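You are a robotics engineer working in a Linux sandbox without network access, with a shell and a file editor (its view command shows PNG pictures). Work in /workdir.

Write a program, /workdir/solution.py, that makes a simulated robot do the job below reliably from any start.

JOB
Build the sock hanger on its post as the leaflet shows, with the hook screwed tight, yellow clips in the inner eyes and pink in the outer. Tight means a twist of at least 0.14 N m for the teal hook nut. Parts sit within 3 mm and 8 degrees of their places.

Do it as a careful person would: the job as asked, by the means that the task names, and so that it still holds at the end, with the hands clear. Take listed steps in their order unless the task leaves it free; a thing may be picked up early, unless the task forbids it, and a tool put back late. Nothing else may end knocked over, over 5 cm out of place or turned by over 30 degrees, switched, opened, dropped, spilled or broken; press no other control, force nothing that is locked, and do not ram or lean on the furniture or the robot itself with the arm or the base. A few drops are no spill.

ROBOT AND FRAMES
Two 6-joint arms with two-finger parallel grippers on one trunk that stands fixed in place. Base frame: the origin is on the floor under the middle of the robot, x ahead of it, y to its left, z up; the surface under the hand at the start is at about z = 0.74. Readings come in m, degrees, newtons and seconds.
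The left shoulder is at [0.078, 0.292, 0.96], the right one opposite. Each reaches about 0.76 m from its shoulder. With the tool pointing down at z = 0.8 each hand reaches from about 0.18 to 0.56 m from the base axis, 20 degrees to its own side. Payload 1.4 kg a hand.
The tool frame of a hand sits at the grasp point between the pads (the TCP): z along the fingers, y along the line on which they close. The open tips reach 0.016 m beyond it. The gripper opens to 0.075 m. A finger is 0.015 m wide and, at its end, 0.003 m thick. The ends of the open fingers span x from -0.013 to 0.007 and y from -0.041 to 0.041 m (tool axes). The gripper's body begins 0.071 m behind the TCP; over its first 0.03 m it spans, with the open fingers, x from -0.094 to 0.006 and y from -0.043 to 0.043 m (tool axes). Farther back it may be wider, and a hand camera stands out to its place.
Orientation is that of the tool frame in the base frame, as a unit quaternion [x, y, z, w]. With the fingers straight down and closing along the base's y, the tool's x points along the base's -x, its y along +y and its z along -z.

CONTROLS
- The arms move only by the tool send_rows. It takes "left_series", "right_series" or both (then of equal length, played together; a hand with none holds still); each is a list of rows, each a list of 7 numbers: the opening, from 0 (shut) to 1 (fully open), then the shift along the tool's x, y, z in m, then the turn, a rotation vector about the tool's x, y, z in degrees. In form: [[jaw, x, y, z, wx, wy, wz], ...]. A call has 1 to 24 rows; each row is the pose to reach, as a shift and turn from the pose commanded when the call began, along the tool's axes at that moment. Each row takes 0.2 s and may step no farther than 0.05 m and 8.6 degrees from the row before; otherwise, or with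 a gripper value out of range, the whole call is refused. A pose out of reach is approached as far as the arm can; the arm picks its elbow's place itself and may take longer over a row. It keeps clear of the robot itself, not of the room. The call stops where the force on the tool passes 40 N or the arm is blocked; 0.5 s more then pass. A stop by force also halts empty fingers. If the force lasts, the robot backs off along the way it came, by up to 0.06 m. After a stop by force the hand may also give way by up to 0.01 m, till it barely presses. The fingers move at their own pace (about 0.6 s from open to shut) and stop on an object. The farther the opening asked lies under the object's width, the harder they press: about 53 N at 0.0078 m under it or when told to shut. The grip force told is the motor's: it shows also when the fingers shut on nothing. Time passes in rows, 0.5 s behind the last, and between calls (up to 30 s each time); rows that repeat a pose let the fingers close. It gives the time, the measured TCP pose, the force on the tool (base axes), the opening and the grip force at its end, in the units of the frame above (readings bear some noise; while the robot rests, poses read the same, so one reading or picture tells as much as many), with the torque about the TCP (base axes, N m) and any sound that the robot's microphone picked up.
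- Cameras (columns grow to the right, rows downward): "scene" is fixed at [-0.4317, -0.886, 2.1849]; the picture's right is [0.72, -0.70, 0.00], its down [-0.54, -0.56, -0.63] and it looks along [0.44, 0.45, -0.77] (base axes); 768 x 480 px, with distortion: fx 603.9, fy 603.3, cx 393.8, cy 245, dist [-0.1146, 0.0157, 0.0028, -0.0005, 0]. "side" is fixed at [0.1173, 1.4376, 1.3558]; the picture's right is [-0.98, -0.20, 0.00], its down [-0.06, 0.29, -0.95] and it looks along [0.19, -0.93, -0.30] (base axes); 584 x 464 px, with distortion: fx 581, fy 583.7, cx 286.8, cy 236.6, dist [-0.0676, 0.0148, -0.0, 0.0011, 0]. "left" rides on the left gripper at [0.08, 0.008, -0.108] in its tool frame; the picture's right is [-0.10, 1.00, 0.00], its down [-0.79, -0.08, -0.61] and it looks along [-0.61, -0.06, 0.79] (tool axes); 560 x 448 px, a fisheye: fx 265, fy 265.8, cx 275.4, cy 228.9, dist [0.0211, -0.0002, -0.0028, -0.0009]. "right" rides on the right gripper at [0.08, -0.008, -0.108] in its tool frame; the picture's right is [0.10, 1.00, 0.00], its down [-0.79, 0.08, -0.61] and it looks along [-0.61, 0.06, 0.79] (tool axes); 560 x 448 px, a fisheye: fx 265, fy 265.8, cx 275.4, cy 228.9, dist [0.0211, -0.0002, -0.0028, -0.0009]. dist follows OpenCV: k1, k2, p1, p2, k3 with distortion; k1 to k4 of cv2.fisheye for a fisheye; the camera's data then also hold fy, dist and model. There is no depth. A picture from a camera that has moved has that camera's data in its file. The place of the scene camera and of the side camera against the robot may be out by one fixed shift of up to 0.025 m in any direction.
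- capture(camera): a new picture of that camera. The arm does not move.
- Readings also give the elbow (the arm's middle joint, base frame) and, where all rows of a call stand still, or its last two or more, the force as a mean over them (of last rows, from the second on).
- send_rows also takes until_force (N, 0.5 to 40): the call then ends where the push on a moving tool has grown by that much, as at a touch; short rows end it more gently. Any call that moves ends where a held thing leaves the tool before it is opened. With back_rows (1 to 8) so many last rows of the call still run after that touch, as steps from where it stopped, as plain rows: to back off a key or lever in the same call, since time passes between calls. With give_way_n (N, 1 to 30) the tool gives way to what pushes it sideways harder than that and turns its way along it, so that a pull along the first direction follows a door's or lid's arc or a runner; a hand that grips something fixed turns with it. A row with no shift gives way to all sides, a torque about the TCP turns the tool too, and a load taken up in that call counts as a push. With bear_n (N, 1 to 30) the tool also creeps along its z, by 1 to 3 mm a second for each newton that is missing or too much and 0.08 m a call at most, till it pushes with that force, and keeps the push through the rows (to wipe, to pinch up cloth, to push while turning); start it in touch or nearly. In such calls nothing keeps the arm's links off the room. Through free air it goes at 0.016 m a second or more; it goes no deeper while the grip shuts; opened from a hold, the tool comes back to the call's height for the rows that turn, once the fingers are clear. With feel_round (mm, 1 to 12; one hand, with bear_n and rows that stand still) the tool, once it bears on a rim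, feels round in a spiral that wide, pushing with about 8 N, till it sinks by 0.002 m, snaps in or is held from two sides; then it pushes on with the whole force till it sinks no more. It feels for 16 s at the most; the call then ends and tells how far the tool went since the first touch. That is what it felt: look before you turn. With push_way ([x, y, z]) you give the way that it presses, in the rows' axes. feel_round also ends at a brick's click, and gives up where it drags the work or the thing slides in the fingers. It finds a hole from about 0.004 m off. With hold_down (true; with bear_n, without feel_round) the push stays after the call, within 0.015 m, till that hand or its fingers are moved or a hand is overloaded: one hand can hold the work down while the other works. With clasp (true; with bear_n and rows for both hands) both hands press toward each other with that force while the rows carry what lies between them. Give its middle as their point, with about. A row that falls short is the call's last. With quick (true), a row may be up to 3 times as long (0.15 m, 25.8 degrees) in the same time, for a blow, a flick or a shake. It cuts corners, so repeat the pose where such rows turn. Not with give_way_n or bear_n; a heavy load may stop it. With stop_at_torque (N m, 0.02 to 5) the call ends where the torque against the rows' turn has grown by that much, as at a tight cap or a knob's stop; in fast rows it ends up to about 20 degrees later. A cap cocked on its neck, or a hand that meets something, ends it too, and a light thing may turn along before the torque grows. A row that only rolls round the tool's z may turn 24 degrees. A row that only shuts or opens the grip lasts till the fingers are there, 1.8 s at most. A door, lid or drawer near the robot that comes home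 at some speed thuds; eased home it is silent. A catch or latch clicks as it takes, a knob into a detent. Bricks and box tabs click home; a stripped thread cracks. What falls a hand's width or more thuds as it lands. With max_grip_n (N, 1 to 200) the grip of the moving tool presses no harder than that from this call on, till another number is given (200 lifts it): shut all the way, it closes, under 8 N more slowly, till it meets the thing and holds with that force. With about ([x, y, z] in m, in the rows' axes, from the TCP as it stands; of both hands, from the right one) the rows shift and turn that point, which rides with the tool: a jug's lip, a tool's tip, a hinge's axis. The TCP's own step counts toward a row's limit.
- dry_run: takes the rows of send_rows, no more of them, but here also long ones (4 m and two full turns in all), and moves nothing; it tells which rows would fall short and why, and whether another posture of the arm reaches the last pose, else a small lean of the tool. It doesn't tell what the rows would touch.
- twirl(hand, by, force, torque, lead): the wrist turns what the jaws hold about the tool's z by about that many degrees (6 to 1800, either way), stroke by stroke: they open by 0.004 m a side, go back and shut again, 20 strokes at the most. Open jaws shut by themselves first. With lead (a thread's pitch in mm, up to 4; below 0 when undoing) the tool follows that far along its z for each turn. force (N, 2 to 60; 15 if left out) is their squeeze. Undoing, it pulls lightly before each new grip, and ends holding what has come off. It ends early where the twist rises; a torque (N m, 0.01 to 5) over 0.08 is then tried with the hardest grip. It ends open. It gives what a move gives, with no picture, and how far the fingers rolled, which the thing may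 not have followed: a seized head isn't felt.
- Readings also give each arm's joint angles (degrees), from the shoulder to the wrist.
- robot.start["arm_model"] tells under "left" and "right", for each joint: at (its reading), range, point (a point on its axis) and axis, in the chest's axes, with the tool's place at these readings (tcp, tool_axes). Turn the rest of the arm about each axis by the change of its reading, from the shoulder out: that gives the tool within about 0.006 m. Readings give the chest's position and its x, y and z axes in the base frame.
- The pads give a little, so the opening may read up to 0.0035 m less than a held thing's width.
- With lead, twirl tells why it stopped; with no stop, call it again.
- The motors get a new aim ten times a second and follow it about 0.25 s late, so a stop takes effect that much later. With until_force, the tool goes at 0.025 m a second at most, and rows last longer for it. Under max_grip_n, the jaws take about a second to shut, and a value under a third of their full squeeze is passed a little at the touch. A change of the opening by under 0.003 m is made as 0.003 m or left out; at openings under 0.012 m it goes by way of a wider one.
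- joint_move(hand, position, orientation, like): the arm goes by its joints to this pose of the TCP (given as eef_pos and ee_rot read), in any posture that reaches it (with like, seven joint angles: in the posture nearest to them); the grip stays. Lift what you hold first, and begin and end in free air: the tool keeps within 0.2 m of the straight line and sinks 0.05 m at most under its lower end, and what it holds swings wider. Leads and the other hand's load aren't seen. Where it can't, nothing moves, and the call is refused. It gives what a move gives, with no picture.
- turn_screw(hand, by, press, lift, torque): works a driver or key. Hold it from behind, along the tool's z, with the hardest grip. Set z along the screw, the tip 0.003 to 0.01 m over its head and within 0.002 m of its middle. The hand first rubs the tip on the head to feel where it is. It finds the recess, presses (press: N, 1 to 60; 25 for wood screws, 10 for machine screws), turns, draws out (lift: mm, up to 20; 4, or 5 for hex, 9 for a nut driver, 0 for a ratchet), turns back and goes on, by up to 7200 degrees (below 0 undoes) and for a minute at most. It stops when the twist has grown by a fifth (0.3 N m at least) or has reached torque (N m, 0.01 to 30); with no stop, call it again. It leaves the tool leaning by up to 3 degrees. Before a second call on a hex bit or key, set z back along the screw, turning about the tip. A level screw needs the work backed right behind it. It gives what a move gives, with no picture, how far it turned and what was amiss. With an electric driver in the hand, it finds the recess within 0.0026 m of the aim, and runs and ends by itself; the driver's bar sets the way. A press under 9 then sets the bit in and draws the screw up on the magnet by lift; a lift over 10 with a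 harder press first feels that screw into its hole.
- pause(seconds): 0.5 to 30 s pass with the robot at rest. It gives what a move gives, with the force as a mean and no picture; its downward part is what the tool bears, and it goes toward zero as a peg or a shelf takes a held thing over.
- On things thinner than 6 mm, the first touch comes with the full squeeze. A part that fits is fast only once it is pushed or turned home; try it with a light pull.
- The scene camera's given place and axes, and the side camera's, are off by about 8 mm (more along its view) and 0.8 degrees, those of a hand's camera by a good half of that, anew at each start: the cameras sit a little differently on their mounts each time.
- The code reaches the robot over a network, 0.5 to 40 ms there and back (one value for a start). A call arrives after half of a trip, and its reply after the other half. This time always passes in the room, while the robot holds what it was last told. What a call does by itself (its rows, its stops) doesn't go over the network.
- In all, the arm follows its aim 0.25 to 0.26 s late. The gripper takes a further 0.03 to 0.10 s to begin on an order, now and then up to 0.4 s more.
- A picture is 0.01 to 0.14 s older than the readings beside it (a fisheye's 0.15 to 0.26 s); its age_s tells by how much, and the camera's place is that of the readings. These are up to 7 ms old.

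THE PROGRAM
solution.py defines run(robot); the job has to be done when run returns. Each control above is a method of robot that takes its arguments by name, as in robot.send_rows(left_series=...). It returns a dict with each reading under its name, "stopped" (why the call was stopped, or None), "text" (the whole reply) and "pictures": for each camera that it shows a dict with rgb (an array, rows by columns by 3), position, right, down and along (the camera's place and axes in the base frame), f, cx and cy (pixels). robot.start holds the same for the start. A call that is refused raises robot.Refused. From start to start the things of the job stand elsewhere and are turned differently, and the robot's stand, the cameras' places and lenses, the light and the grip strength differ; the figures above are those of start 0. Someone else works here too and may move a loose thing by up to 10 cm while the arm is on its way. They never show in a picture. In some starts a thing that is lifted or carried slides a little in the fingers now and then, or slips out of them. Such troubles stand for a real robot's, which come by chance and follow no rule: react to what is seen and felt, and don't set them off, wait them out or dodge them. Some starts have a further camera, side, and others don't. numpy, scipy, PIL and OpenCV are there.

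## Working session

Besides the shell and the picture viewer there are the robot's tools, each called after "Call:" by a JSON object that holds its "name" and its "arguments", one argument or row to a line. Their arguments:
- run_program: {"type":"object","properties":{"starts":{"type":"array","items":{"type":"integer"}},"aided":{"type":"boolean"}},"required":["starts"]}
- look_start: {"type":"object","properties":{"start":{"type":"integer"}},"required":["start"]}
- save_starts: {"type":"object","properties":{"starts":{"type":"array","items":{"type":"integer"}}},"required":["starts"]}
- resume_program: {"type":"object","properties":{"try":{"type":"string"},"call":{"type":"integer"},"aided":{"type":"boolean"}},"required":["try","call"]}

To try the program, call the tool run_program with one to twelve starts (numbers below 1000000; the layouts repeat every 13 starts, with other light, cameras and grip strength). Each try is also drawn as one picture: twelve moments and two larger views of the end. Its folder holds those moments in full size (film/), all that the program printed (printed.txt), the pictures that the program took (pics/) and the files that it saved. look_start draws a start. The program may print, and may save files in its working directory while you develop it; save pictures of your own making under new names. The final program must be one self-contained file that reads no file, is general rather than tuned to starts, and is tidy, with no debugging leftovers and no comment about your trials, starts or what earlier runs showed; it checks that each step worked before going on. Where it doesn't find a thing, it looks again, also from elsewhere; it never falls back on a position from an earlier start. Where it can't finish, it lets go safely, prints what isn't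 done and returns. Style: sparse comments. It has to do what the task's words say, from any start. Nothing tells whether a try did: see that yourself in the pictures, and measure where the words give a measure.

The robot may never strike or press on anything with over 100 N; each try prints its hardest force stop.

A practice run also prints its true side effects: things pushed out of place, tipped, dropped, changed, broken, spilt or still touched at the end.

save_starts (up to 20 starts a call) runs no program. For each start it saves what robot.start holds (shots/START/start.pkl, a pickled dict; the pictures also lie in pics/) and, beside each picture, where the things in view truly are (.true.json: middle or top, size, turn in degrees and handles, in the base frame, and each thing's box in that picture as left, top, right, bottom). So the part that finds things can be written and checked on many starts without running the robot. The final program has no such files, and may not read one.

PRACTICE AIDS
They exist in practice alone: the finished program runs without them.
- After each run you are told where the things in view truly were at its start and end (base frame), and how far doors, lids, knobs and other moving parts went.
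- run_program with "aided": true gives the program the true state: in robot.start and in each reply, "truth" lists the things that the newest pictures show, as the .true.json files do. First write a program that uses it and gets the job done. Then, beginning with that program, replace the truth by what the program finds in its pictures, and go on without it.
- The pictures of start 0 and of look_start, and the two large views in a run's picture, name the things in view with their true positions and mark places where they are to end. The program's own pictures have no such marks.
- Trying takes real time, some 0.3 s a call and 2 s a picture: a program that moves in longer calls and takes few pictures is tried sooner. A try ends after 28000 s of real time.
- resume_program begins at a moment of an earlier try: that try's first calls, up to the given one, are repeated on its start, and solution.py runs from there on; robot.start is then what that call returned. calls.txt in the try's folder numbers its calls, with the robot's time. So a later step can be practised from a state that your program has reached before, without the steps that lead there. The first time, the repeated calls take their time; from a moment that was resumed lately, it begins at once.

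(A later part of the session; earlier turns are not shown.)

```bash
cd /workdir; cat src/h_job.py; cat src/c_models.py; cat src/dbg.py; cat dev.py
```

```text
from g_plan import *
from dbg import *  # dbg


# ---------------------------------------------------------------- seeing and moving

PARKED = {"left": np.radians([50, 5, 88, 78, 0, 0]), "right": np.radians([-50, 5, 88, 78, 0, 0])}
SURVEY = np.array([(-40, -330, 770), (-40, -200, 770), (-70, 260, 760), (50, 350, 760)]) * MM
SEARCH = np.array([(x, y, 760) for y in (370, 190, 0, -190, -370) for x in (-120, 90)]) * MM
BOARD_SLIDES = ((0.1, 0.02), (6, 1.5))
AROUND_SPOT = np.array([(x, y, 0) for x in (-50, -15, 15, 50) for y in (-40, 0, 40)]) * MM


class Mishap(Exception):
    pass


class Worker:
    """Finds the board and the parts, and moves the hands among them."""

    def __init__(self, robot):
        self.robot, self.world = robot, World()
        self.arms = [Arm(robot, hand) for hand in HANDS]
        self.planner = Planner(self.world, self.arms)

    def park(self, arm):
        if abs(arm.q - PARKED[arm.hand]).max() > 4 * DEG:
            self.travel(arm, PARKED[arm.hand])

    def travel(self, arm, joints):
        corners = self.planner.route(arm, joints)
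        if corners is None:
            raise Mishap("no clear way for the hand")
        for corner in corners:
            if not arm.sweep(corner, 0.7 if arm.held else 1.0):
                raise Mishap(f"the hand was stopped: {arm.reply['stopped']}")

    def go(self, arm, joints):
        self.park(self.arms[arm is self.arms[0]])
        self.travel(arm, joints)

    def look(self, arm, view=None, start=None):
        """A picture whose camera is placed against the board; it also corrects the arm's calibration."""
        view, calibration = view or arm.picture(), arm.calibration
        view.mount, prior = arm.mount, arm.tool @ arm.mount
        H = calibration.slopes(arm.q, arm.way, prior[:3, 3])
        fits = []
        for slide in BOARD_SLIDES:
            view.pose = prior
            arm.carry_along()
            cover = H @ (calibration.cover + calibration.board_shift(*slide)) @ H.T
            span = np.clip(800 * math.sqrt(np.trace(cover[:3, :3]) / 0.2 ** 2 + np.trace(cover[3:, 3:])), 9, 30)
            fits.append(self.world.place_camera(view, prior, cover, arm.held, start=start, spans=(round(span), 6, 3)[start is not None:]))
            log("look", arm.hand[0], "%.2f" % fits[-1].share, fits[-1].count, "span %d" % span, gap(fits[-1].pose @ inv(arm.mount), arm.tool) / U)  # dbg
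            if fits[0].share > 0.65 or fits[0].total < 100:
                break
        slid = int(fits[-1].share > max(fits[0].share + 0.15, 0.65))
        fit = fits[slid]
        view.placed = fit.share > 0.5 and fit.count > 20
        if view.placed:
            for other in self.arms:
                other.calibration.cover += other.calibration.board_shift(*BOARD_SLIDES[slid])
            calibration.correct(H, gap(fit.pose, prior), fit.cover)
        view.pose = arm.tool @ arm.mount
        arm.carry_along()
        view.balance(arm.view, self.world.items())
        arm.view = view
        self.world.note_table(view)
        keep(view, self.world)  # dbg
        return view

    def wake(self):
        """Calibrates each hand's camera on its fingers and finds the board with it."""
        for arm in self.arms:
            tool = forward(arm.hand, arm.q)
            if tool[2, 3] < 0.97:
                arm.sweep(inverse(arm.hand, shifted(tool, [-0.02, 0, 0.99 - tool[2, 3]])))
        self.arms[0].sweep(PARKED["left"])
        board, cover = frame([0.48, -0.2, 0]), spread((70, 90, 8), (1, 1, 5))
        for arm, sides in zip(self.arms[::-1], ((-0.3, -0.18, -0.4), (0.08, 0.2, 0.03))):
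            for y in sides:
                arm.sweep(inverse(arm.hand, tool_pose([0.36, y, 0.97], 0, 5 * DEG)))
                views = []
                for width in (12 * MM, 40 * MM, OPENING):
                    arm.set_jaw(width)
                    views.append(arm.picture())
                arm.mount = find_mount(views).pose
                arm.calibration = Calibration(arm.hand, board)
                arm.calibration.cover[:6, :6] = cover
                if self.find_board(arm, views[-1]):
                    break
            else:
                raise Mishap("the work board was not found")
            board, cover = inv(arm.calibration.base()), spread((30, 30, 8), (1, 1, 5))
            arm.sweep(PARKED[arm.hand])

    def find_board(self, arm, view):
        view.mount, view.pose = arm.mount, arm.tool @ arm.mount
        H = arm.calibration.slopes(arm.q, arm.way, view.pose[:3, 3])
        rough, fits = rough_camera(view, H @ arm.calibration.cover @ H.T, self.world.rng), []
        for shift in sorted(range(-280, 281, 35), key=abs):
            fits.append(self.world.place_camera(view, shifted(rough, shift * MM * EY), spread(12, 2.5)))
            if fits[-1].share > 0.65 and fits[-1].count > 150:
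                break
        best = max(fits, key=lambda fit: fit.share * (fit.count > 150))
        log("board", [round(f.share, 2) for f in fits], best.count)  # dbg
        return best.share > 0.55 and self.look(arm, view, best.pose).placed

    def inspect(self, points, count, lowest=0.865):
        """Pictures of some points from different sides."""
        views, arms = [], self.arms
        for _ in range(count + 3):
            arm, joints = self.planner.viewpoint(arms, points, views, lowest)
            with contextlib.suppress(Mishap):
                if arm and len(views) < count:
                    arms = [arm]
                    self.go(arm, joints)
                    arm.set_jaw(OPENING)
                    views.append(self.look(arm))
            if len(views) == count:
                break
        return views

    def discover(self, views):
        for kind in KINDS:
            while views and self.world.missing(kind):
                fit = self.world.search(kind, views)
                if fit is None:
                    break
                self.world.parts.append(Part(kind, supported(kind, fit.pose, fit.cover), fit.cover))
                log("FOUND", kind.name, show(fit.pose), "%.2f" % fit.share, fit.count)  # dbg

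    def survey(self, near=None):
        """Looks over the board, first round a given point, until every part is found."""
        rounds = [SURVEY] + [[spot] for spot in SEARCH]
        if near is not None:
            rounds.insert(0, [np.r_[near[:2], min(near[2], 0.8)]])
        views = []
        for spots in rounds:
            new = [view for spot in spots for view in self.inspect(spot + AROUND_SPOT, 2 if len(spots) > 1 else 3)]
            if not any(view.placed for view in new):
                self.wake()
            views += [view for view in new if view.placed]
            self.discover(views[-max(len(new), 6):])
            if not any(map(self.world.missing, KINDS)):
                return
from b_solids import *


# ---------------------------------------------------------------- the kit, in mm from the floor under the hub

TABLE_TOP, MAT_TOP, RAIL_TOP, DECK = 740, 749, 759, 817
SLOTS = np.radians([45, -45, 135, -135])
RACKS, RACK_HOLES = (-95, 15), (-205, -259, -313, -367)
PEG, INNER_EYE, OUTER_EYE = 20.1, 54.6, 114.6
ARM_THICK, DISC_THICK = 10, 8
NUT_SEAT, THREAD, STUD_TOP = 835, 6.4, 847
RING, RING_HEIGHT = 19.9, 55.7
HUB_PLAY, EYE_PLAY = 2.6 * DEG, 0.5 * DEG
AIRER = -535 * MM


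def board_shape():
    solids = [box(WOOD, (-170, 130), (-410, 410), (TABLE_TOP, MAT_TOP - 0.4), step=9 * MM),
              box(GREY, (-165, 125), (-405, 405), (MAT_TOP - 0.5, MAT_TOP), step=9 * MM),
              box(WOOD, (-20, 20), (-20, 20), (MAT_TOP, 811)),
              upright(WOOD, 65, 335, MAT_TOP, 760, 3.5), upright(WOOD, 65, 235, MAT_TOP, 765, 3.5),
              upright(WOOD, 65, 235, MAT_TOP, 757, 10)]
    solids += [box(WOOD, (99, 111), (-5, 5), (MAT_TOP, DECK), spin(EZ, angle)) for angle in SLOTS]
    solids += [box(WOOD, (x - 4, x + 4), (175, 395), (MAT_TOP, RAIL_TOP), step=6 * MM) for x in (-118, -28)]
    for x in RACKS:
        solids.append(box(WOOD, (x - 14, x + 14), (-397, -175), (DECK - 8, DECK), step=6 * MM))
        solids += [box(WOOD, (x - 14, x + 14), (y, y + 10), (MAT_TOP, DECK - 8)) for y in (-397, -185)]
    return Shape(solids)


def hub_shape():
    solids = [upright(WHITE, 0, 0, 811, DECK, 29), upright(STEEL, 0, 0, DECK, STUD_TOP, 4)]
    solids += [upright(WHITE, PEG * math.cos(angle), PEG * math.sin(angle), DECK, 824, 2.7) for angle in SLOTS]
    wall = [(7.6, 7.6)] + [(29 * math.cos(a), 29 * math.sin(a)) for a in np.linspace(15.2, 74.8, 7) * DEG]
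    wall = np.array([(x, y, z) for x, y in wall for z in (DECK, 826)]) * MM
    return Shape(solids + [hull(WHITE, apply(spin(EZ, angle), wall)) for angle in SLOTS])


def arm_shape():
    """The origin lies under the root hole, x runs to the eyes."""
    wide, high = (-7, 7), (0, ARM_THICK)
    return Shape([box(TEAL, (-7.5, -3.3), wide, high), upright(TEAL, 0, 0, *high, 5, 3.3),
                  box(TEAL, (-3.3, 3.3), (3.3, 7), high), box(TEAL, (-3.3, 3.3), (-7, -3.3), high),
                  box(TEAL, (3.3, INNER_EYE - 8.6), wide, high), upright(TEAL, INNER_EYE, 0, *high, 13, 8.6),
                  box(TEAL, (INNER_EYE + 8.6, OUTER_EYE - 8.6), wide, high), upright(TEAL, OUTER_EYE, 0, *high, 13, 8.6)])


def disc_shape():
    """Its rim may look lighter or darker than its face."""
    return Shape([upright(WHITE, 0, 0, DISC_THICK - 0.4, DISC_THICK, 28.5, 5), upright(RIM, 0, 0, 0, DISC_THICK - 0.4, 28.5, 5)])


def clip_shape(colour):
    """The origin lies under the head."""
    def peg(*cuts):
        return hull(colour, np.array([(x * wide, y * 4, z) for wide, z in cuts for x in (-1, 1) for y in (-1, 1)]) * MM, 3 * MM)

    return Shape([upright(colour, 0, 0, 0, 12.2, 10.6), upright(colour, 0, 0, 12.2, 14, 9), upright(colour, 0, 0, -10.3, 0, 7.5),
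                  upright(colour, 0, 0, -13.7, -10.3, 2), peg((6.4, -13.7), (4.5, -37.5)), peg((4.5, -37.5), (5.3, -49), (2.9, -60))])


def nut_shape():
    """The origin lies under the bore, the hook opens toward x."""
    bend = [(RING * math.cos(a), 0, RING_HEIGHT + RING * math.sin(a)) for a in np.linspace(218.5, -10, 13) * DEG]
    path = [(0, 0, 20), (0, 0, 29.8)] + bend
    return Shape([upright(TEAL, 0, 0, 0, 17.5, 13.8), upright(TEAL, 0, 0, 17.5, 20, 11.5)]
                 + [tube(TEAL, a, b, 3.5, rims=b is path[-1]) for a, b in zip(path, path[1:])])


# Cross-sections of a finger: z, x of its front edge, y of its pad at that edge and at the back, y of its outer face.
FINGER = np.array([(16, -3.9, 0.3, 0.25, 2.8), (8, -9.4, -0.1, 0.25, 4.25), (-2, -18.7, 0.2, 0.4, 5.95),
                   (-11, -26.3, 0.7, 0.9, 7.4), (-23, -40.4, 2.1, 1.6, 12.15), (-34, -67, 1.3, 2.3, 16.7),
                   (-44, -90, 0.3, 2.9, 20.8), (-56, -90, 3, 3.6, 25.35)])


def finger_shape(side):
    cuts = [[(front, side * pad, z), (front, side * (pad + 2), z), (7.15 - z / 110, side * heel, z),
             (7.15 - z / 110, side * outer, z)] for z, front, pad, heel, outer in FINGER]
    return Shape([hull(BLACK, np.array(a + b) * MM, 2 * MM) for a, b in zip(cuts, cuts[1:])])


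BOARD, HUB = board_shape(), hub_shape()
TABLE = Shape([box(WOOD, (-225, 420), (-515, 515), (700, TABLE_TOP), step=20 * MM)])
FIXED = [(BOARD, np.eye(4)), (HUB, np.eye(4)), (TABLE, np.eye(4))]
FINGERS = {side: finger_shape(side) for side in (1, -1)}
PALM = Shape([box(BLACK, (-94, 11), (-70, 70), (-200, -53), step=20 * MM)])


def gripper_items(tool, width):
    return [(shape, tool @ frame(side * width / 2 * EY)) for side, shape in FINGERS.items()] + [(PALM, tool)]


def placed(x, y, z, turn=0.0):
    return frame(np.array([x, y, z]) * MM) @ spin(EZ, turn)


def resting(height, tilt=0, roll=0):
    return placed(0, 0, height) @ spin(EX, tilt * DEG) @ spin(EZ, roll * DEG)


def turns(count):
    return spin(EZ, np.arange(count) * 2 * math.pi / count)


class Kind:
    """A sort of loose part: its shape, the ways it can lie, where it can be stowed, and the turns that don't change it."""

    def __init__(self, name, count, shape, rests, stows, symmetries):
        self.name, self.count, self.shape, self.colour = name, count, shape, shape.colour[0]
        self.rests, self.stows, self.symmetries = np.array(rests), np.array(stows), np.array(symmetries)
        self.round = len(symmetries) > 2
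        cloud = np.random.default_rng(0).uniform(shape.low, shape.high, (20000, 3))
        depth = -shape.distance(cloud)
        self.core, self.centre = thinned(cloud[depth > 1.2 * MM], 60), cloud[depth > 0].mean(0)
        edges = shape.edges[:, 0]
        self.skin = thinned(edges[shape.distance(edges) > -0.3 * MM], 220)


ARM = Kind("hanger arm", 4, arm_shape(), [resting(0)],
           [placed(x, y, RAIL_TOP, turn) for x, turn in ((-135, 0), (-11, math.pi)) for y in np.arange(199, 380, 28.5)],
           [np.eye(4), resting(ARM_THICK, 180)])
DISC = Kind("clamp disc", 1, disc_shape(), [resting(0)], [placed(65, 235, 757)], turns(24))
NUT = Kind("hook nut", 1, nut_shape(), [resting(0), resting(16.5, 102), resting(16.5, -102)],
           [placed(65, 335, MAT_TOP)], [np.eye(4)])
CLIPS = [Kind(f"{name} clip", 4, clip_shape(colour), [resting(10.2, 84), resting(10.2, 84, 90)],
              [placed(x, y, DECK, math.pi / 2) for x in RACKS for y in RACK_HOLES], turns(24))
         for name, colour in (("yellow", YELLOW), ("pink", PINK))]
INNER_CLIP, OUTER_CLIP = CLIPS
KINDS = [ARM, DISC, NUT] + CLIPS

ARM_PLACES = spin(EZ, SLOTS) @ placed(PEG, 0, DECK)
EYES = {INNER_CLIP: placed(INNER_EYE, 0, ARM_THICK), OUTER_CLIP: placed(OUTER_EYE, 0, ARM_THICK)}
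PLACES = {ARM: ARM_PLACES, DISC: placed(0, 0, DECK + ARM_THICK)[None], NUT: placed(0, 0, NUT_SEAT + THREAD)[None],
          **{kind: ARM_PLACES @ eye for kind, eye in EYES.items()}}
ENTRIES = {ARM: (9,), DISC: (20,), NUT: (STUD_TOP + 1 - NUT_SEAT - THREAD,), **dict.fromkeys(CLIPS, (60, 46, 10))}
LOOKALIKES = {ARM: placed(INNER_EYE + OUTER_EYE, 0, 0, math.pi), NUT: spin(EZ, math.pi)}
from a_geom import *
import pickle,time,copy,os
np.set_printoptions(precision=1,suppress=True,linewidth=200)
U=np.r_[[MM]*3,[DEG]*3]
KEPT=[];T0=time.time();CLOCK=[None]
def log(*a):
    if a[0]=='MISHAP': STATE['mishaps']=STATE.get('mishaps',0)+1
    with open('log.txt','a') as f: print('%4d'%(time.time()-T0),CLOCK[0]() if CLOCK[0] else '',*a,file=f)
def show(T): return '%s z%s x%s'%((T[:3,3]/MM).round(1),np.array2string(T[:3,2],precision=2),np.array2string(T[:3,0],precision=2))
def desc(T): return 'at %s tilt %.0f head %.0f'%((T[:3,3]/MM).round(),math.acos(min(1,-T[2,2]))/DEG,math.atan2(-T[0,1],T[1,1])/DEG)
def keep(v,W):
    v=copy.copy(v);v.parts=[(p.kind.name,p.pose) for p in W.parts];v.rgb=v.rgb.astype(np.uint8);os.makedirs('views',exist_ok=True);KEPT.append(0);pickle.dump(v,open('views/%03d.pkl'%(len(KEPT)-1),'wb'))

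STATE=dict(truth=None,calls=0)
def truth(part):
    tr=STATE['truth']
    if not tr: return
    hub=STATE.get('hub')
    if hub is None: return
    sh=part.kind.shape;mine=apply(part.pose,(sh.low+sh.high)/2)
    c=[(apply(spin(EZ,-STATE.get('yaw',0)*DEG),np.array(t['centre'])-[hub[0],hub[1],0]),t) for t in tr if part.kind.name.split()[-1] in t['name'] and (part.kind.name.split()[0] in t['name'])]
    if c:
        p,t=min(c,key=lambda x:np.linalg.norm(x[0]-mine));log('   TRUTH',p/MM,'yaw',t.get('yaw'),'tilt',t.get('tilt'),'mine-true',(mine-p)/MM)
class Enough(Exception): pass
class Proxy:
    def __init__(s,robot): s.robot=robot;s.start=robot.start;s.Refused=robot.Refused;s.t=robot.start.get('t',0);CLOCK[0]=lambda:'c%d t%.0f'%(STATE['calls'],s.t);STATE['truth']=robot.start.get('truth')
    def __getattr__(s,name):
        def f(**kw):
            r=getattr(s.robot,name)(**kw);STATE['calls']+=1;s.t=r.get('t',s.t);STATE['truth']=r.get('truth',STATE['truth'])
            for t in STATE['truth'] or ():
                if t['name']=='brown work board': STATE['yaw']=t['yaw']+90
                if t['name']=='hanger hub':
                    was=STATE.setdefault('hub0',t['centre']);STATE['hub']=t['centre']
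                    if math.dist(was,t['centre'])>.0015: log('BOARD MOVED',(np.array(t['centre'])-was)/MM,STATE.get('yaw'));STATE['hub0']=t['centre']
            if s.t>STATE.get('limit',1e9) or STATE.get('mishaps',0)>STATE.get('most',99): raise Enough()
            if name!='capture':
                with open('replies.txt','a') as o: print('---',STATE['calls'],name,{k:v for k,v in kw.items() if 'series' not in k},'\n',r.get('text'),file=o)
                if r.get('stopped'): log('STOPPED',r['stopped'])
                if r.get('sound') or r.get('heard'): log('SOUND',r.get('sound') or r.get('heard'))
            return r
        return f
def checkpoint(w):
    import c_models as c,io
    class P(pickle.Pickler):
        def persistent_id(s,o):
            if isinstance(o,c.Kind): return o.name
            if isinstance(o,Proxy): return 'robot'
            if isinstance(o,dict) and 'pictures' in o: return 'reply'
    os.makedirs('cp',exist_ok=True)
    with open('cp/%d.pkl'%STATE['calls'],'wb') as f: P(f).dump((w,STATE['calls'],STATE.get('hub')))
    log('CHECKPOINT',STATE['calls'])
def restore(file,robot):
    import c_models as c
    class P(pickle.Unpickler):
        def persistent_load(s,n): return robot if n=='robot' else (robot and robot.start) if n=='reply' else next(k for k in c.KINDS if k.name==n)
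    w,STATE['calls'],STATE['hub']=P(open(file,'rb')).load();return w
def record(*a):
    with open('moves.pkl','ab') as f: pickle.dump((STATE['calls'],)+a,f)
def hanger():
    hub=STATE.get('hub');out=[]
    for t in STATE['truth'] or ():
        if t['name']=='hanger hub': out.append('hub %d'%(t['yaw']+90))
        if t['name']=='teal hook nut': out.append('nut %d'%t['yaw'])
    arms=sorted((math.atan2(t['centre'][1]-hub[1],t['centre'][0]-hub[0])/DEG) for t in STATE['truth'] or () if t['name']=='teal hanger arm')
    return ' '.join(out)+' arms '+' '.join('%.1f'%(a%90-45) for a in arms)
import sys; sys.path.insert(0,'/workdir/src')
import j_build,traceback
from j_build import *
j_build.print=lambda *a: log('PRINT',*a) if not a[0].startswith('Trying') else None
STATE.update(limit=2600,most=10)
def run(robot):
    try: j_build.run(Proxy(robot))
    except Enough: log('ENOUGH')
    except Exception: log(traceback.format_exc());raise
```

```bash
cd /workdir; cat src/f_world.py
```

```text
from e_arm import *


# ---------------------------------------------------------------- where things are

def floor_spots(xs, ys):
    """Points of the fixed things, as seen from far above, and their colours."""
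    eye = 10 * EZ
    rays = unit(np.array([(x, y, MAT_TOP) for x in xs for y in ys]) * MM - eye)
    depth, colour, _ = Scene(FIXED).cast(eye, rays)
    return eye + rays * np.where(colour == ROOM, -(eye[2] - TABLE_TOP * MM) / rays[:, 2], depth)[:, None], colour


def find_mount(views):
    """The camera's pose on the hand, from the outline of the fingers at several openings."""
    def trace(pose, span):
        for view in views:
            view.pose = pose
        return [Outline(view, Scene(gripper_items(np.eye(4), view.width)), [0, 1], span) for view in views]

    return align(trace, views[0].mount, spread(3.5, 0.25), -1, spans=(30, 6, 3, 3))


def rough_camera(view, cover, rng):
    """The camera pose from which floor, table and mat lie as the picture shows them."""
    spots, colour = floor_spots(np.arange(-295, 180, 30), np.arange(-570, 571, 30))
    expected = [np.select([colour == WOOD, colour == ROOM], [1, floor], mat) for floor, mat in ((0, 0.4), (0.3, 0))]
    shown = (view.render([])[0] > 0.3).astype(np.float32)
    rgb = unclipped(view.rgb)
    warmth = rgb @ ([1, 1, -2] / np.percentile(rgb[shown > 0], 40, axis=0))
    images = [np.float32(np.clip(warmth, *np.percentile(warmth[shown > 0], [10, 92]))), view.rgb[..., 0]]

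    def score(poses, blur):
        pixels = view.pixels(apply(inv(poses), spots))
        weight = view.sample(pixels, shown) * view.inside(pixels) + 1e-6
        total = 0
        for image, model in zip(images, expected):
            pair = [view.sample(pixels, cv2.GaussianBlur(image, (0, 0), blur)), model + 0 * weight]
            pair = [v - np.average(v, axis=1, weights=weight)[:, None] for v in pair]
            sums = [(weight * pair[i] * pair[j]).sum(1) for i, j in ((0, 1), (0, 0), (1, 1))]
            total = total + sums[0] / np.sqrt(sums[1] * sums[2] + 1e-9)
        steps = np.c_[(poses - view.pose)[:, :3, 3], rotvec(poses[:, :3, :3] @ view.pose[:3, :3].T)]
        return total * weight.mean(1) ** 0.3 - 0.02 * (steps @ np.linalg.inv(cover) * steps).sum(1)

    poses = nudged(view.pose, rng.multivariate_normal(np.zeros(6), cover, 3000))
    return anneal(score, poses, [(25, 2, 6), (15, 1.5, 5), (10, 1, 4), (6, 0.7, 3), (4, 0.4, 2)], rng, tries=600)[0][0]


LEVEL, FREE = np.array([1, 1, 0, 0, 0, 1]), np.ones(6)


def doubt(kind, pose, shift, turn):
    """Covariance of a part's pose; a round one may have any turn about its own axis."""
    own = np.r_[0, 0, 0, pose[:3, 2]] * 35 * DEG * kind.round
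    return spread(shift, turn) + np.outer(own, own)


def apart(kind, first, second):
    """How far two poses of a part differ, at the worst of its points."""
    points = kind.core[:6] * ([0, 0, 1] if kind.round else [1, 0, 0] if kind is ARM else 1)
    points = points + ARM_THICK / 2 * MM * EZ * (kind is ARM)
    return np.linalg.norm(apply(first - second, points), axis=-1).max(-1)


def supported(kind, pose, cover):
    """Raises a fitted pose that is sunk into a seat or the mat, the way in which the fit is least sure."""
    seats = np.concatenate([kind.stows, PLACES[kind][:4 * (kind is not NUT)]])
    middles, middle = apply(seats, kind.centre[None])[:, 0], apply(pose, kind.centre)
    seated = np.linalg.norm(middles - middle, axis=1) < 8 * MM
    point = middle if seated.any() else min(apply(pose, kind.skin), key=lambda point: point[2])
    floor = middles[seated][0, 2] if seated.any() else (MAT_TOP if on_board(point, -5 * MM) else TABLE_TOP) * MM
    height = lever(point - pose[:3, 3])[2]
    return nudged(pose, cover @ height / (height @ cover @ height) * np.clip(floor - point[2], 0, 4 * MM))


class Part:
    def __init__(self, kind, pose, cover):
        self.kind, self.pose, self.cover = kind, pose, cover

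    @property
    def item(self):
        return self.kind.shape, self.pose

    @property
    def face_up(self):
        return max(self.pose @ self.kind.symmetries, key=lambda pose: pose[2, 2])

    @property
    def centre(self):
        return apply(self.pose, self.kind.centre)


class Evidence:
    """The pixels of a colour in one picture that no known thing accounts for."""

    def __init__(self, world, view, colour, without):
        self.view = view
        depth, painted, _ = view.render(world.items(without))
        rows, columns = np.nonzero(view.mask(colour))
        shown = np.zeros(depth.shape, np.uint8)
        shown[rows, columns] = 1
        foreign = (painted == ROOM) | (depth == 0) | (cv2.dilate(np.uint8(painted == colour), np.ones((7, 7))) > 0)
        foreign[rows, columns] |= world.from_leaflet(view.on_level(np.column_stack([columns, rows]), TABLE_TOP * MM)) < -8 * MM
        self.spare = cv2.morphologyEx(shown * ~foreign, cv2.MORPH_OPEN, np.ones((2, 2)))
        self.outside = cv2.distanceTransform(1 - self.spare, cv2.DIST_L2, 3)
        unclear = np.where(shown, foreign, view.possible(colour))
        self.depth = np.float32(np.where(unclear, 0, np.minimum(depth, 9)))

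    def score(self, points, blur):
        view = self.view
        pixels = view.project(points)
        value = np.maximum(1 - view.sample(pixels, self.outside) / blur, -1)
        seen = np.linalg.norm(points - view.pose[:3, 3], axis=-1) < view.sample(pixels, self.depth) + 4 * MM
        return np.where(seen & view.inside(pixels), value, 0).mean(1)

    def tally(self, kind, pose):
        """Of the pixels that the part would cover: how many show its colour, and how many clearly don't."""
        view = self.view
        corners = view.project(apply(pose, kind.skin))
        low, high = np.maximum(corners.min(0), 0).astype(int), np.minimum(corners.max(0) + 1, self.depth.shape[::-1]).astype(int)
        x, y = (a.ravel() for a in np.meshgrid(np.arange(low[0], high[0]), np.arange(low[1], high[1])))
        depth, colour, _ = Scene([(kind.shape, pose)]).cast(view.pose[:3, 3], view.rays(np.column_stack([x, y])))
        outside = self.outside[y, x][(depth < self.depth[y, x] + 2 * MM) & (colour == kind.colour)]
        return np.array([(outside == 0).sum(), (outside > 1.5).sum()])

    def guesses(self, kind, count, tumbled, rng):
        """Poses that put some point of the part on a spare pixel."""
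        pixels = np.argwhere(self.spare)[:, ::-1]
        if len(pixels) < 10:
            return np.zeros((0, 4, 4))
        poses = spin(EZ, rng.uniform(0, 2 * math.pi, count)) @ kind.rests[rng.integers(len(kind.rests), size=count)]
        floor = rng.choice([TABLE_TOP, MAT_TOP, MAT_TOP, RAIL_TOP if kind is ARM else MAT_TOP], count)
        if tumbled:
            poses[::2, :3, :3] = Rotation.random(len(poses[::2]), rng).as_matrix()
            floor = TABLE_TOP + 100 * rng.random(count) ** 2
        anchors = np.einsum("nij,nj->ni", poses[:, :3, :3], kind.core[rng.integers(len(kind.core), size=count)])
        heights = floor * MM + poses[:, 2, 3] + anchors[:, 2]
        poses[:, :3, 3] = self.view.on_level(pixels[rng.integers(len(pixels), size=count)], heights[:, None]) - anchors
        return poses


class World:
    """The parts that were found, and how far back the table is known to be bare, in the board's frame."""

    BACK = np.stack(np.meshgrid(np.arange(175, 300, 5), np.arange(-500, 501, 20), TABLE_TOP), -1)[:, :, 0] * MM

    def __init__(self):
        self.parts, self.rng = [], np.random.default_rng(0)
        self.bare = np.zeros(self.BACK.shape[:2], bool)
        self.foot = self.BACK[:, 0, 0]

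    def of(self, kind):
        return [part for part in self.parts if part.kind is kind]

    def missing(self, kind):
        return kind.count - len(self.of(kind))

    def items(self, without=None):
        return FIXED + [part.item for part in self.parts if part is not without]

    def scene(self, view, first=(), without=None):
        return Scene(list(first) + self.items(without) + gripper_items(view.tool, view.width))

    def note_table(self, view):
        pixels, sights = view.project(self.BACK), self.BACK.reshape(-1, 3) - view.pose[:3, 3]
        seen = self.scene(view).cast(view.pose[:3, 3], unit(sights))[0] > np.linalg.norm(sights, axis=1) - 5 * MM
        plain = cv2.erode(np.float32(view.mask(WOOD) | view.mask(TEAL)), np.ones((2, 2)))
        self.bare |= view.inside(pixels) & (view.sample(pixels, plain) > 0.4) & seen.reshape(self.bare.shape)
        clear = np.cumprod(self.bare, axis=1).sum(1)
        self.foot = self.BACK[0, 0, 0] + 5 * MM * minimum_filter1d(clear, 5)

    def from_leaflet(self, points):
        """Distance from the leaflet, which leans back from where the bare table ends."""
        return np.interp(points[..., 1], self.BACK[:, 0, 1], self.foot) + 0.3 * (points[..., 2] - TABLE_TOP * MM) - points[..., 0]

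    def distance(self, points, without=None, far=15 * MM):
        """Signed distance of points from all things, up to a limit."""
        flat = points.reshape(-1, 3)
        result = np.minimum(np.minimum(self.from_leaflet(flat), flat[:, 1] - AIRER), far)
        for shape, T in self.items(without):
            corners = apply(T, list(itertools.product(*zip(shape.low, shape.high))))
            near = within(flat, corners.min(0) - far, corners.max(0) + far)
            result[near] = np.minimum(result[near], shape.distance(apply(inv(T), flat[near]), far))
        return result.reshape(points.shape[:-1])

    def place_camera(self, view, prior, cover, held=None, **options):
        """Fits the camera's pose to the outline of the board and the hub."""
        hold = held and inv(view.pose) @ held.pose

        def trace(pose, span):
            view.pose = pose
            if held:
                held.pose = pose @ hold
            return [Outline(view, self.scene(view), [0, 1], span)]

        return align(trace, prior, cover, -1, **options)

    def fit(self, kind, views, prior, cover, without=None, **options):
        """Fits a part's pose to its outline."""
        def trace(pose, span):
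            return [Outline(view, self.scene(view, [(kind.shape, pose)], without), [0], span, 300) for view in views]

        return align(trace, prior, cover, **options)

    def absence(self, kind, views, pose, without):
        """The share of a part's visible surface at which the pictures clearly show something else."""
        wrong, total = 0, 10
        for view in views:
            pixels = view.project(apply(pose, np.concatenate([kind.core, (kind.core + kind.core[::-1]) / 2, kind.skin])))
            pixels = pixels[view.inside(pixels)]
            _, colour, owner = self.scene(view, [(kind.shape, pose)], without).cast(view.pose[:3, 3], view.rays(pixels))
            x, y = pixels[(owner == 0) & (colour == kind.colour)].round().astype(int).T
            possible = cv2.dilate(np.uint8(view.possible(kind.colour)), np.ones((5, 5)))
            wrong, total = wrong + (possible[y, x] == 0).sum(), total + len(x)
        return wrong / total

    def search(self, kind, views, without=None):
        """The best fit of one more part of this kind to pictures from several sides, or None."""
        evidence = [Evidence(self, view, kind.colour, without) for view in views]

        def score(poses, blur):
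            points = apply(poses, kind.core)
            sunk = np.maximum(TABLE_TOP * MM - points[..., 2].min(1), 0) / (15 * MM)
            return sum(e.score(points, blur) - sunk for e in evidence) - 9 * ~on_table(poses[:, :3, 3])

        def trials():
            seats = np.concatenate([kind.stows, PLACES[kind]])
            if kind is NUT:
                seats = np.array([poses[score(poses, 3).argmax()] for poses in seats[:, None] @ turns(48)])
            yield from ((pose, 1.5, 1.5, 1.15) for pose in seats[score(seats, 3) > (0 if kind is DISC else 0.15)])
            for freedom, shift, turn, favour in ((LEVEL, (3, 3, 0.8), (2, 2, 6), 1.0), (FREE, 3, 6, 0.85)):
                poses = np.concatenate([e.guesses(kind, 5000 // len(views), freedom is FREE, self.rng) for e in evidence])
                poses = poses[np.argsort(-score(poses, 5))[:400]] if len(poses) else poses
                for _ in range(3):
                    if len(poses):
                        near = apart(kind, poses, poses[0]) < 25 * MM
                        found, values = anneal(score, poses[near], [(6, 10, 5), (4, 7, 3), (2.5, 4, 2), (1.5, 3, 1.5), (1, 1, 1)],
                                               self.rng, 20, 300, freedom)
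                        poses = poses[~near]
                        twins = [found[0]] + ([found[0] @ LOOKALIKES[kind]] if kind in LOOKALIKES else [])
                        yield from ((pose, shift, turn, favour) for pose in twins if values[0] > 0.2)

        best, most = None, 0
        for pose, shift, turn, favour in trials():
            fit = self.fit(kind, views, pose, doubt(kind, pose, shift, turn), without, spans=(9, 6, 3))
            shown, missing = sum(e.tally(kind, fit.pose) for e in evidence)
            if favour > 1 and fit.share > 0.75 and fit.count > 50 and shown > 100 + 20 * missing and apart(kind, pose, fit.pose) < 3 * MM:
                return fit
            room = self.distance(apply(fit.pose, kind.skin), without).min()
            value = (shown - 2 * missing) * favour * math.sqrt(fit.share) * (1 if favour > 1 or abs(room) < 3 * MM else 0.7)
            if value > most and shown > 100 and fit.share > 0.5 and fit.count > 25 and self.from_leaflet(fit.pose[:3, 3]) > 0:
                best, most = fit, value
        return best


def on_table(points):
    return (points[:, 0] > -0.24) & (points[:, 0] < 0.3) & (abs(points[:, 1]) < 0.53)


def on_board(points, margin):
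    return (abs(points[..., 0] + 0.02) < 0.15 + margin) & (abs(points[..., 1]) < 0.41 + margin)
```

```bash
cd /workdir; cat t72.py; cat t73.py; cat rl.sh; ls runs | tail -30; grep -E "MISHAP|SLID|STOPPED|STUCK|PRINT|FINAL|STRAIGHT|STEP" runs/039_start2011/log.txt | cut -c1-220
```

```text
"""t72.py RUN c0 c1: joint misses of the moves"""
from u import *
from j_build import *
R=glob.glob('runs/'+sys.argv[1])[0];f=open(R+'/moves.pkl','rb')
while 1:
    try: c,hand,start,path,before,aim,q,lead,way,free=pickle.load(f)
    except EOFError: break
    if int(sys.argv[2])<=c<=int(sys.argv[3]):
        print(c,hand[0],len(path),'goal',(path[-1]/DEG).round(),'miss',((q-path[-1])/DEG).round(1),(gap(forward(hand,q),forward(hand,path[-1]))/U).round(1)[:3])
import sys,glob,os; sys.path.insert(0,'/workdir/src')
from j_build import *
for run in sys.argv[1:]:
    print('==',run); last=None
    for f in sorted(glob.glob(f'runs/{run}/cp/*.pkl'),key=lambda f:int(os.path.basename(f)[:-4])):
        w=restore(f,None)
        arms=[p for p in w.world.of(ARM) if abs(p.centre[2]-.822)<.004]
        out={}
        for p in arms:
            k=np.argmin(abs(wrap(SLOTS-heading(p.pose))))
            mid=apply(p.pose,[.06,0,0]); out[k]=(wrap(heading(p.pose)-SLOTS[k])/DEG, wrap(math.atan2(p.pose[1,3],p.pose[0,3])-SLOTS[k])*20.1)
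        s=' | '.join('%5.1f (%4.1f)'%out[k] if k in out else '     -      ' for k in range(4))
        v=np.array([out.get(k,(0,0))[0] for k in range(4)])
        if len(out)==4 and (last is None or abs(v-last).max()>.35):
            print('%4s'%os.path.basename(f)[:-4],s,'tight' if w.tight else '',sum(w.seated(p) for p in w.world.parts)); last=v
    print(' end',s)
#!/bin/bash
# rl.sh RUNDIR [exclude] : compact log
grep -v -E " (FOUND|CHECKP${2:+|$2})" runs/$1*/log.txt -h | sed -E 's/^ *[0-9]+ //; s/ t[0-9]+ / /; s/ +/ /g; s/\. / /g; s/\.\]/]/g; s/\[ /[/g; s/ \]/]/g; s/ x\[[^]]*\]//g; s/-0 /0 /g; s/hanger //; s/(yellow|pink) clip/\1/; s/confirm/cf/; s/mine-true/m-t/; s/\.0 tilt/ tilt/' | cut -c1-130
026_start138
027_start144
027_start145
027_start149
027_start154
028_start159
028_start163
028_start164
028_start168
030_start169
030_start179
030_start180
030_start181
031_start180
032_start180
033_start180
034_start2002
034_start2003
034_start2004
034_start2005
035_start2005
036_start2005
037_start2005
038_start2005
039_start2006
039_start2007
039_start2008
039_start2010
039_start2011
039_start2014
 175 c37 t65 STEP pink clip [-138.5 -248.6  759.8] z[-0.79  0.6   0.12] x[-0.59 -0.8   0.05] right at [-151. -239.  770.] tilt 43 head -37 c11.4 [ -95. -259.  817.] z[0. 0. 1.] x[0. 1. 0.]
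 423 c88 t149 STEP yellow clip [  -3.1 -263.4  759.7] z[ 0.76 -0.64  0.11] x[0.64 0.77 0.02] right at [ -42. -225.  766.] tilt 2 head 101 c8.7 None
 498 c101 t184 MISHAP the hand was held up
 538 c108 t193 STEP yellow clip [  -4.9 -264.1  759.7] z[ 0.76 -0.64  0.11] x[0.64 0.76 0.07] right at [ -37. -243.  766.] tilt 30 head -1 c9.7 None
 597 c123 t227 SLID [ 1.6 -0.1  3.2  0.3  8.   0.5] [np.float64(7.3), np.float64(3.0)]
 630 c130 t238 STEP yellow clip [-116.    21.4  760.9] z[0.3  0.95 0.01] x[-0.95  0.3  -0.01] left at [-113.   29.  771.] tilt 19 head -107 c15.2 [-130.4   64.3  759.2] z[-0.5   0.86  0.1 ] x[-0.87 -0.5   0.  ]
 699 c152 t271 STEP yellow clip [-131.5   64.6  760.1] z[-0.49  0.86  0.12] x[-0.86 -0.5   0.07] right at [-139.   77.  770.] tilt 23 head 120 c7.7 [  15. -259.  817.] z[0. 0. 1.] x[0. 1. 0.]
 744 c167 t294 MISHAP the hand was held up
 765 c173 t305 STEP yellow clip [-129.3   65.5  760. ] z[-0.48  0.87  0.12] x[-0.88 -0.48 -0.01] right at [-136.   78.  769.] tilt 23 head 119 c10.7 [  15. -259.  817.] z[0. 0. 1.] x[0. 1. 0.]
 784 c183 t314 MISHAP the hand was held up
 808 c189 t326 STEP yellow clip [-129.2   65.6  759.5] z[-0.47  0.87  0.11] x[-0.87 -0.49  0.12] right at [-136.   79.  769.] tilt 24 head 119 c13.9 [  15. -259.  817.] z[0. 0. 1.] x[0. 1. 0.]
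1078 c254 t396 MISHAP the yellow clip is not where it was
1095 c261 t407 STEP hanger arm [-134.8  256.4  759.1] z[ 0. -0.  1.] x[ 1. -0. -0.] right at [-108.  256.  771.] tilt 20 head -0 c6.1 [ 14.2  14.2 817. ] z[0. 0. 1.] x[0.71 0.71 0.  ]
1184 c290 t440 STEP hanger arm [-134.9  199.5  759.1] z[ 0. -0.  1.] x[ 1. -0. -0.] right at [-108.  199.  771.] tilt 20 head -0 c6.1 [ 14.2 -14.2 817. ] z[0. 0. 1.] x[ 0.71 -0.71  0.  ]
1205 c300 t451 MISHAP the hand was held up
1229 c306 t463 STEP hanger arm [-134.6  199.1  758.9] z[-0.   -0.01  1.  ] x[ 1. -0.  0.] right at [-105.  199.  774.] tilt 1 head -0 c6.5 [-14.2  14.2 817. ] z[0. 0. 1.] x[-0.71  0.71  0.  ]
1319 c333 t494 STEP hanger arm [-134.7  313.3  759.2] z[ 0.   -0.01  1.  ] x[ 1.  0. -0.] right at [-110.  313.  774.] tilt 30 head 0 c6.6 [ 14.2 -14.2 817. ] z[0. 0. 1.] x[ 0.71 -0.71  0.  ]
1341 c343 t508 MISHAP the hand was held up
1374 c351 t528 STEP hanger arm [-134.5  312.9  759.3] z[ 0. -0.  1.] x[ 1.  0. -0.] right at [-58. 313. 770.] tilt 40 head 0 c8.1 [ 14.2 -14.2 817. ] z[0. 0. 1.] x[ 0.71 -0.71  0.  ]
1391 c357 t542 MISHAP the hand was held up
1423 c364 t561 STEP hanger arm [-134.5  312.7  759.6] z[0.01 0.01 1.  ] x[ 1.    0.   -0.01] right at [-110.  313.  774.] tilt 30 head 0 c9.6 [ 14.2 -14.2 817. ] z[0. 0. 1.] x[ 0.71 -0.71  0.  ]
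1614 c417 t621 SLID [ 1.  -0.   0.1  0.4  3.   0.3] [np.float64(5.5), np.float64(5.1)]
1627 c420 t623 MISHAP the hanger arm is not where it was
1728 c450 t688 STEP hanger arm [  66.5 -102.3  770.6] z[ 0.7   0.68 -0.23] x[-0.48  0.68  0.56] right at [ 26. -46. 818.] tilt 58 head -118 c10.7 [-14.2 -14.2 817. ] z[0. 0. 1.] x[-0.71 -0.71  0.  ]
1754 c456 t706 MISHAP the hanger arm is not where it was
1781 c463 t720 STEP hanger arm [-134.7  370.2  759.1] z[ 0. -0.  1.] x[ 1.  0. -0.] left at [-54. 370. 771.] tilt 0 head 0 c13.5 [-135.  199.  759.] z[0. 0. 1.] x[1. 0. 0.]
1840 c482 t746 STEP hanger arm [-136.1  199.7  759.2] z[0. 0. 1.] x[ 1.  0. -0.] right at [-56. 200. 771.] tilt 10 head 0 c7.3 [ 14.2 -14.2 817. ] z[0. 0. 1.] x[ 0.71 -0.71  0.  ]
2010 c523 t796 STEP hanger arm [ 70.  -96.9 767.1] z[ 0.7   0.69 -0.16] x[-0.5   0.64  0.58] right at [ 26. -29. 836.] tilt 12 head -39 c8.6 None
2074 c534 t821 SLID [ -3.1   1.  -10.3  -0.   -1.5  -1. ] [np.float64(13.7), np.float64(24.3)]
2118 c542 t835 MISHAP the hanger arm is not where it was
2170 c555 t862 STEP hanger arm [-143.8  -80.9  749. ] z[-0.  0.  1.] x[ 0.55  0.83 -0.  ] right at [-127.  -55.  766.] tilt 0 head 56 c17.9 [-125.   -14.8  749. ] z[0. 0. 1.] x[-0. -1.  0.]
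2251 c575 t892 STEP hanger arm [-129.9  -15.9  749.1] z[-0.01 -0.    1.  ] x[-0. -1. -0.] right at [-130.  -41.  767.] tilt 1 head 90 c7.9 [-14.2 -14.2 817. ] z[0. 0. 1.] x[-0.71 -0.71  0.  ]
2415 c617 t951 STEP hanger arm [  98.3 -122.7  761.5] z[-0.82 -0.57 -0.01] x[-0.57  0.82  0.  ] right at [  88. -117.  770.] tilt 10 head -55 c2.5 None
2555 c637 t997 STEP hanger arm [-26.1 110.2 764.2] z[-0.86 -0.51 -0.05] x[-0.51  0.86 -0.02] right at [-82. 193. 767.] tilt 3 head 121 c2.1 None
2659 c656 t1040 STEP hanger arm [ -5.7 109.1 776.3] z[-0.8  -0.59 -0.12] x[-0.6   0.8   0.07] right at [-53. 163. 785.] tilt 7 head 126 c2.3 None
2681 c659 t1053 MISHAP the hanger arm is not where it was
```

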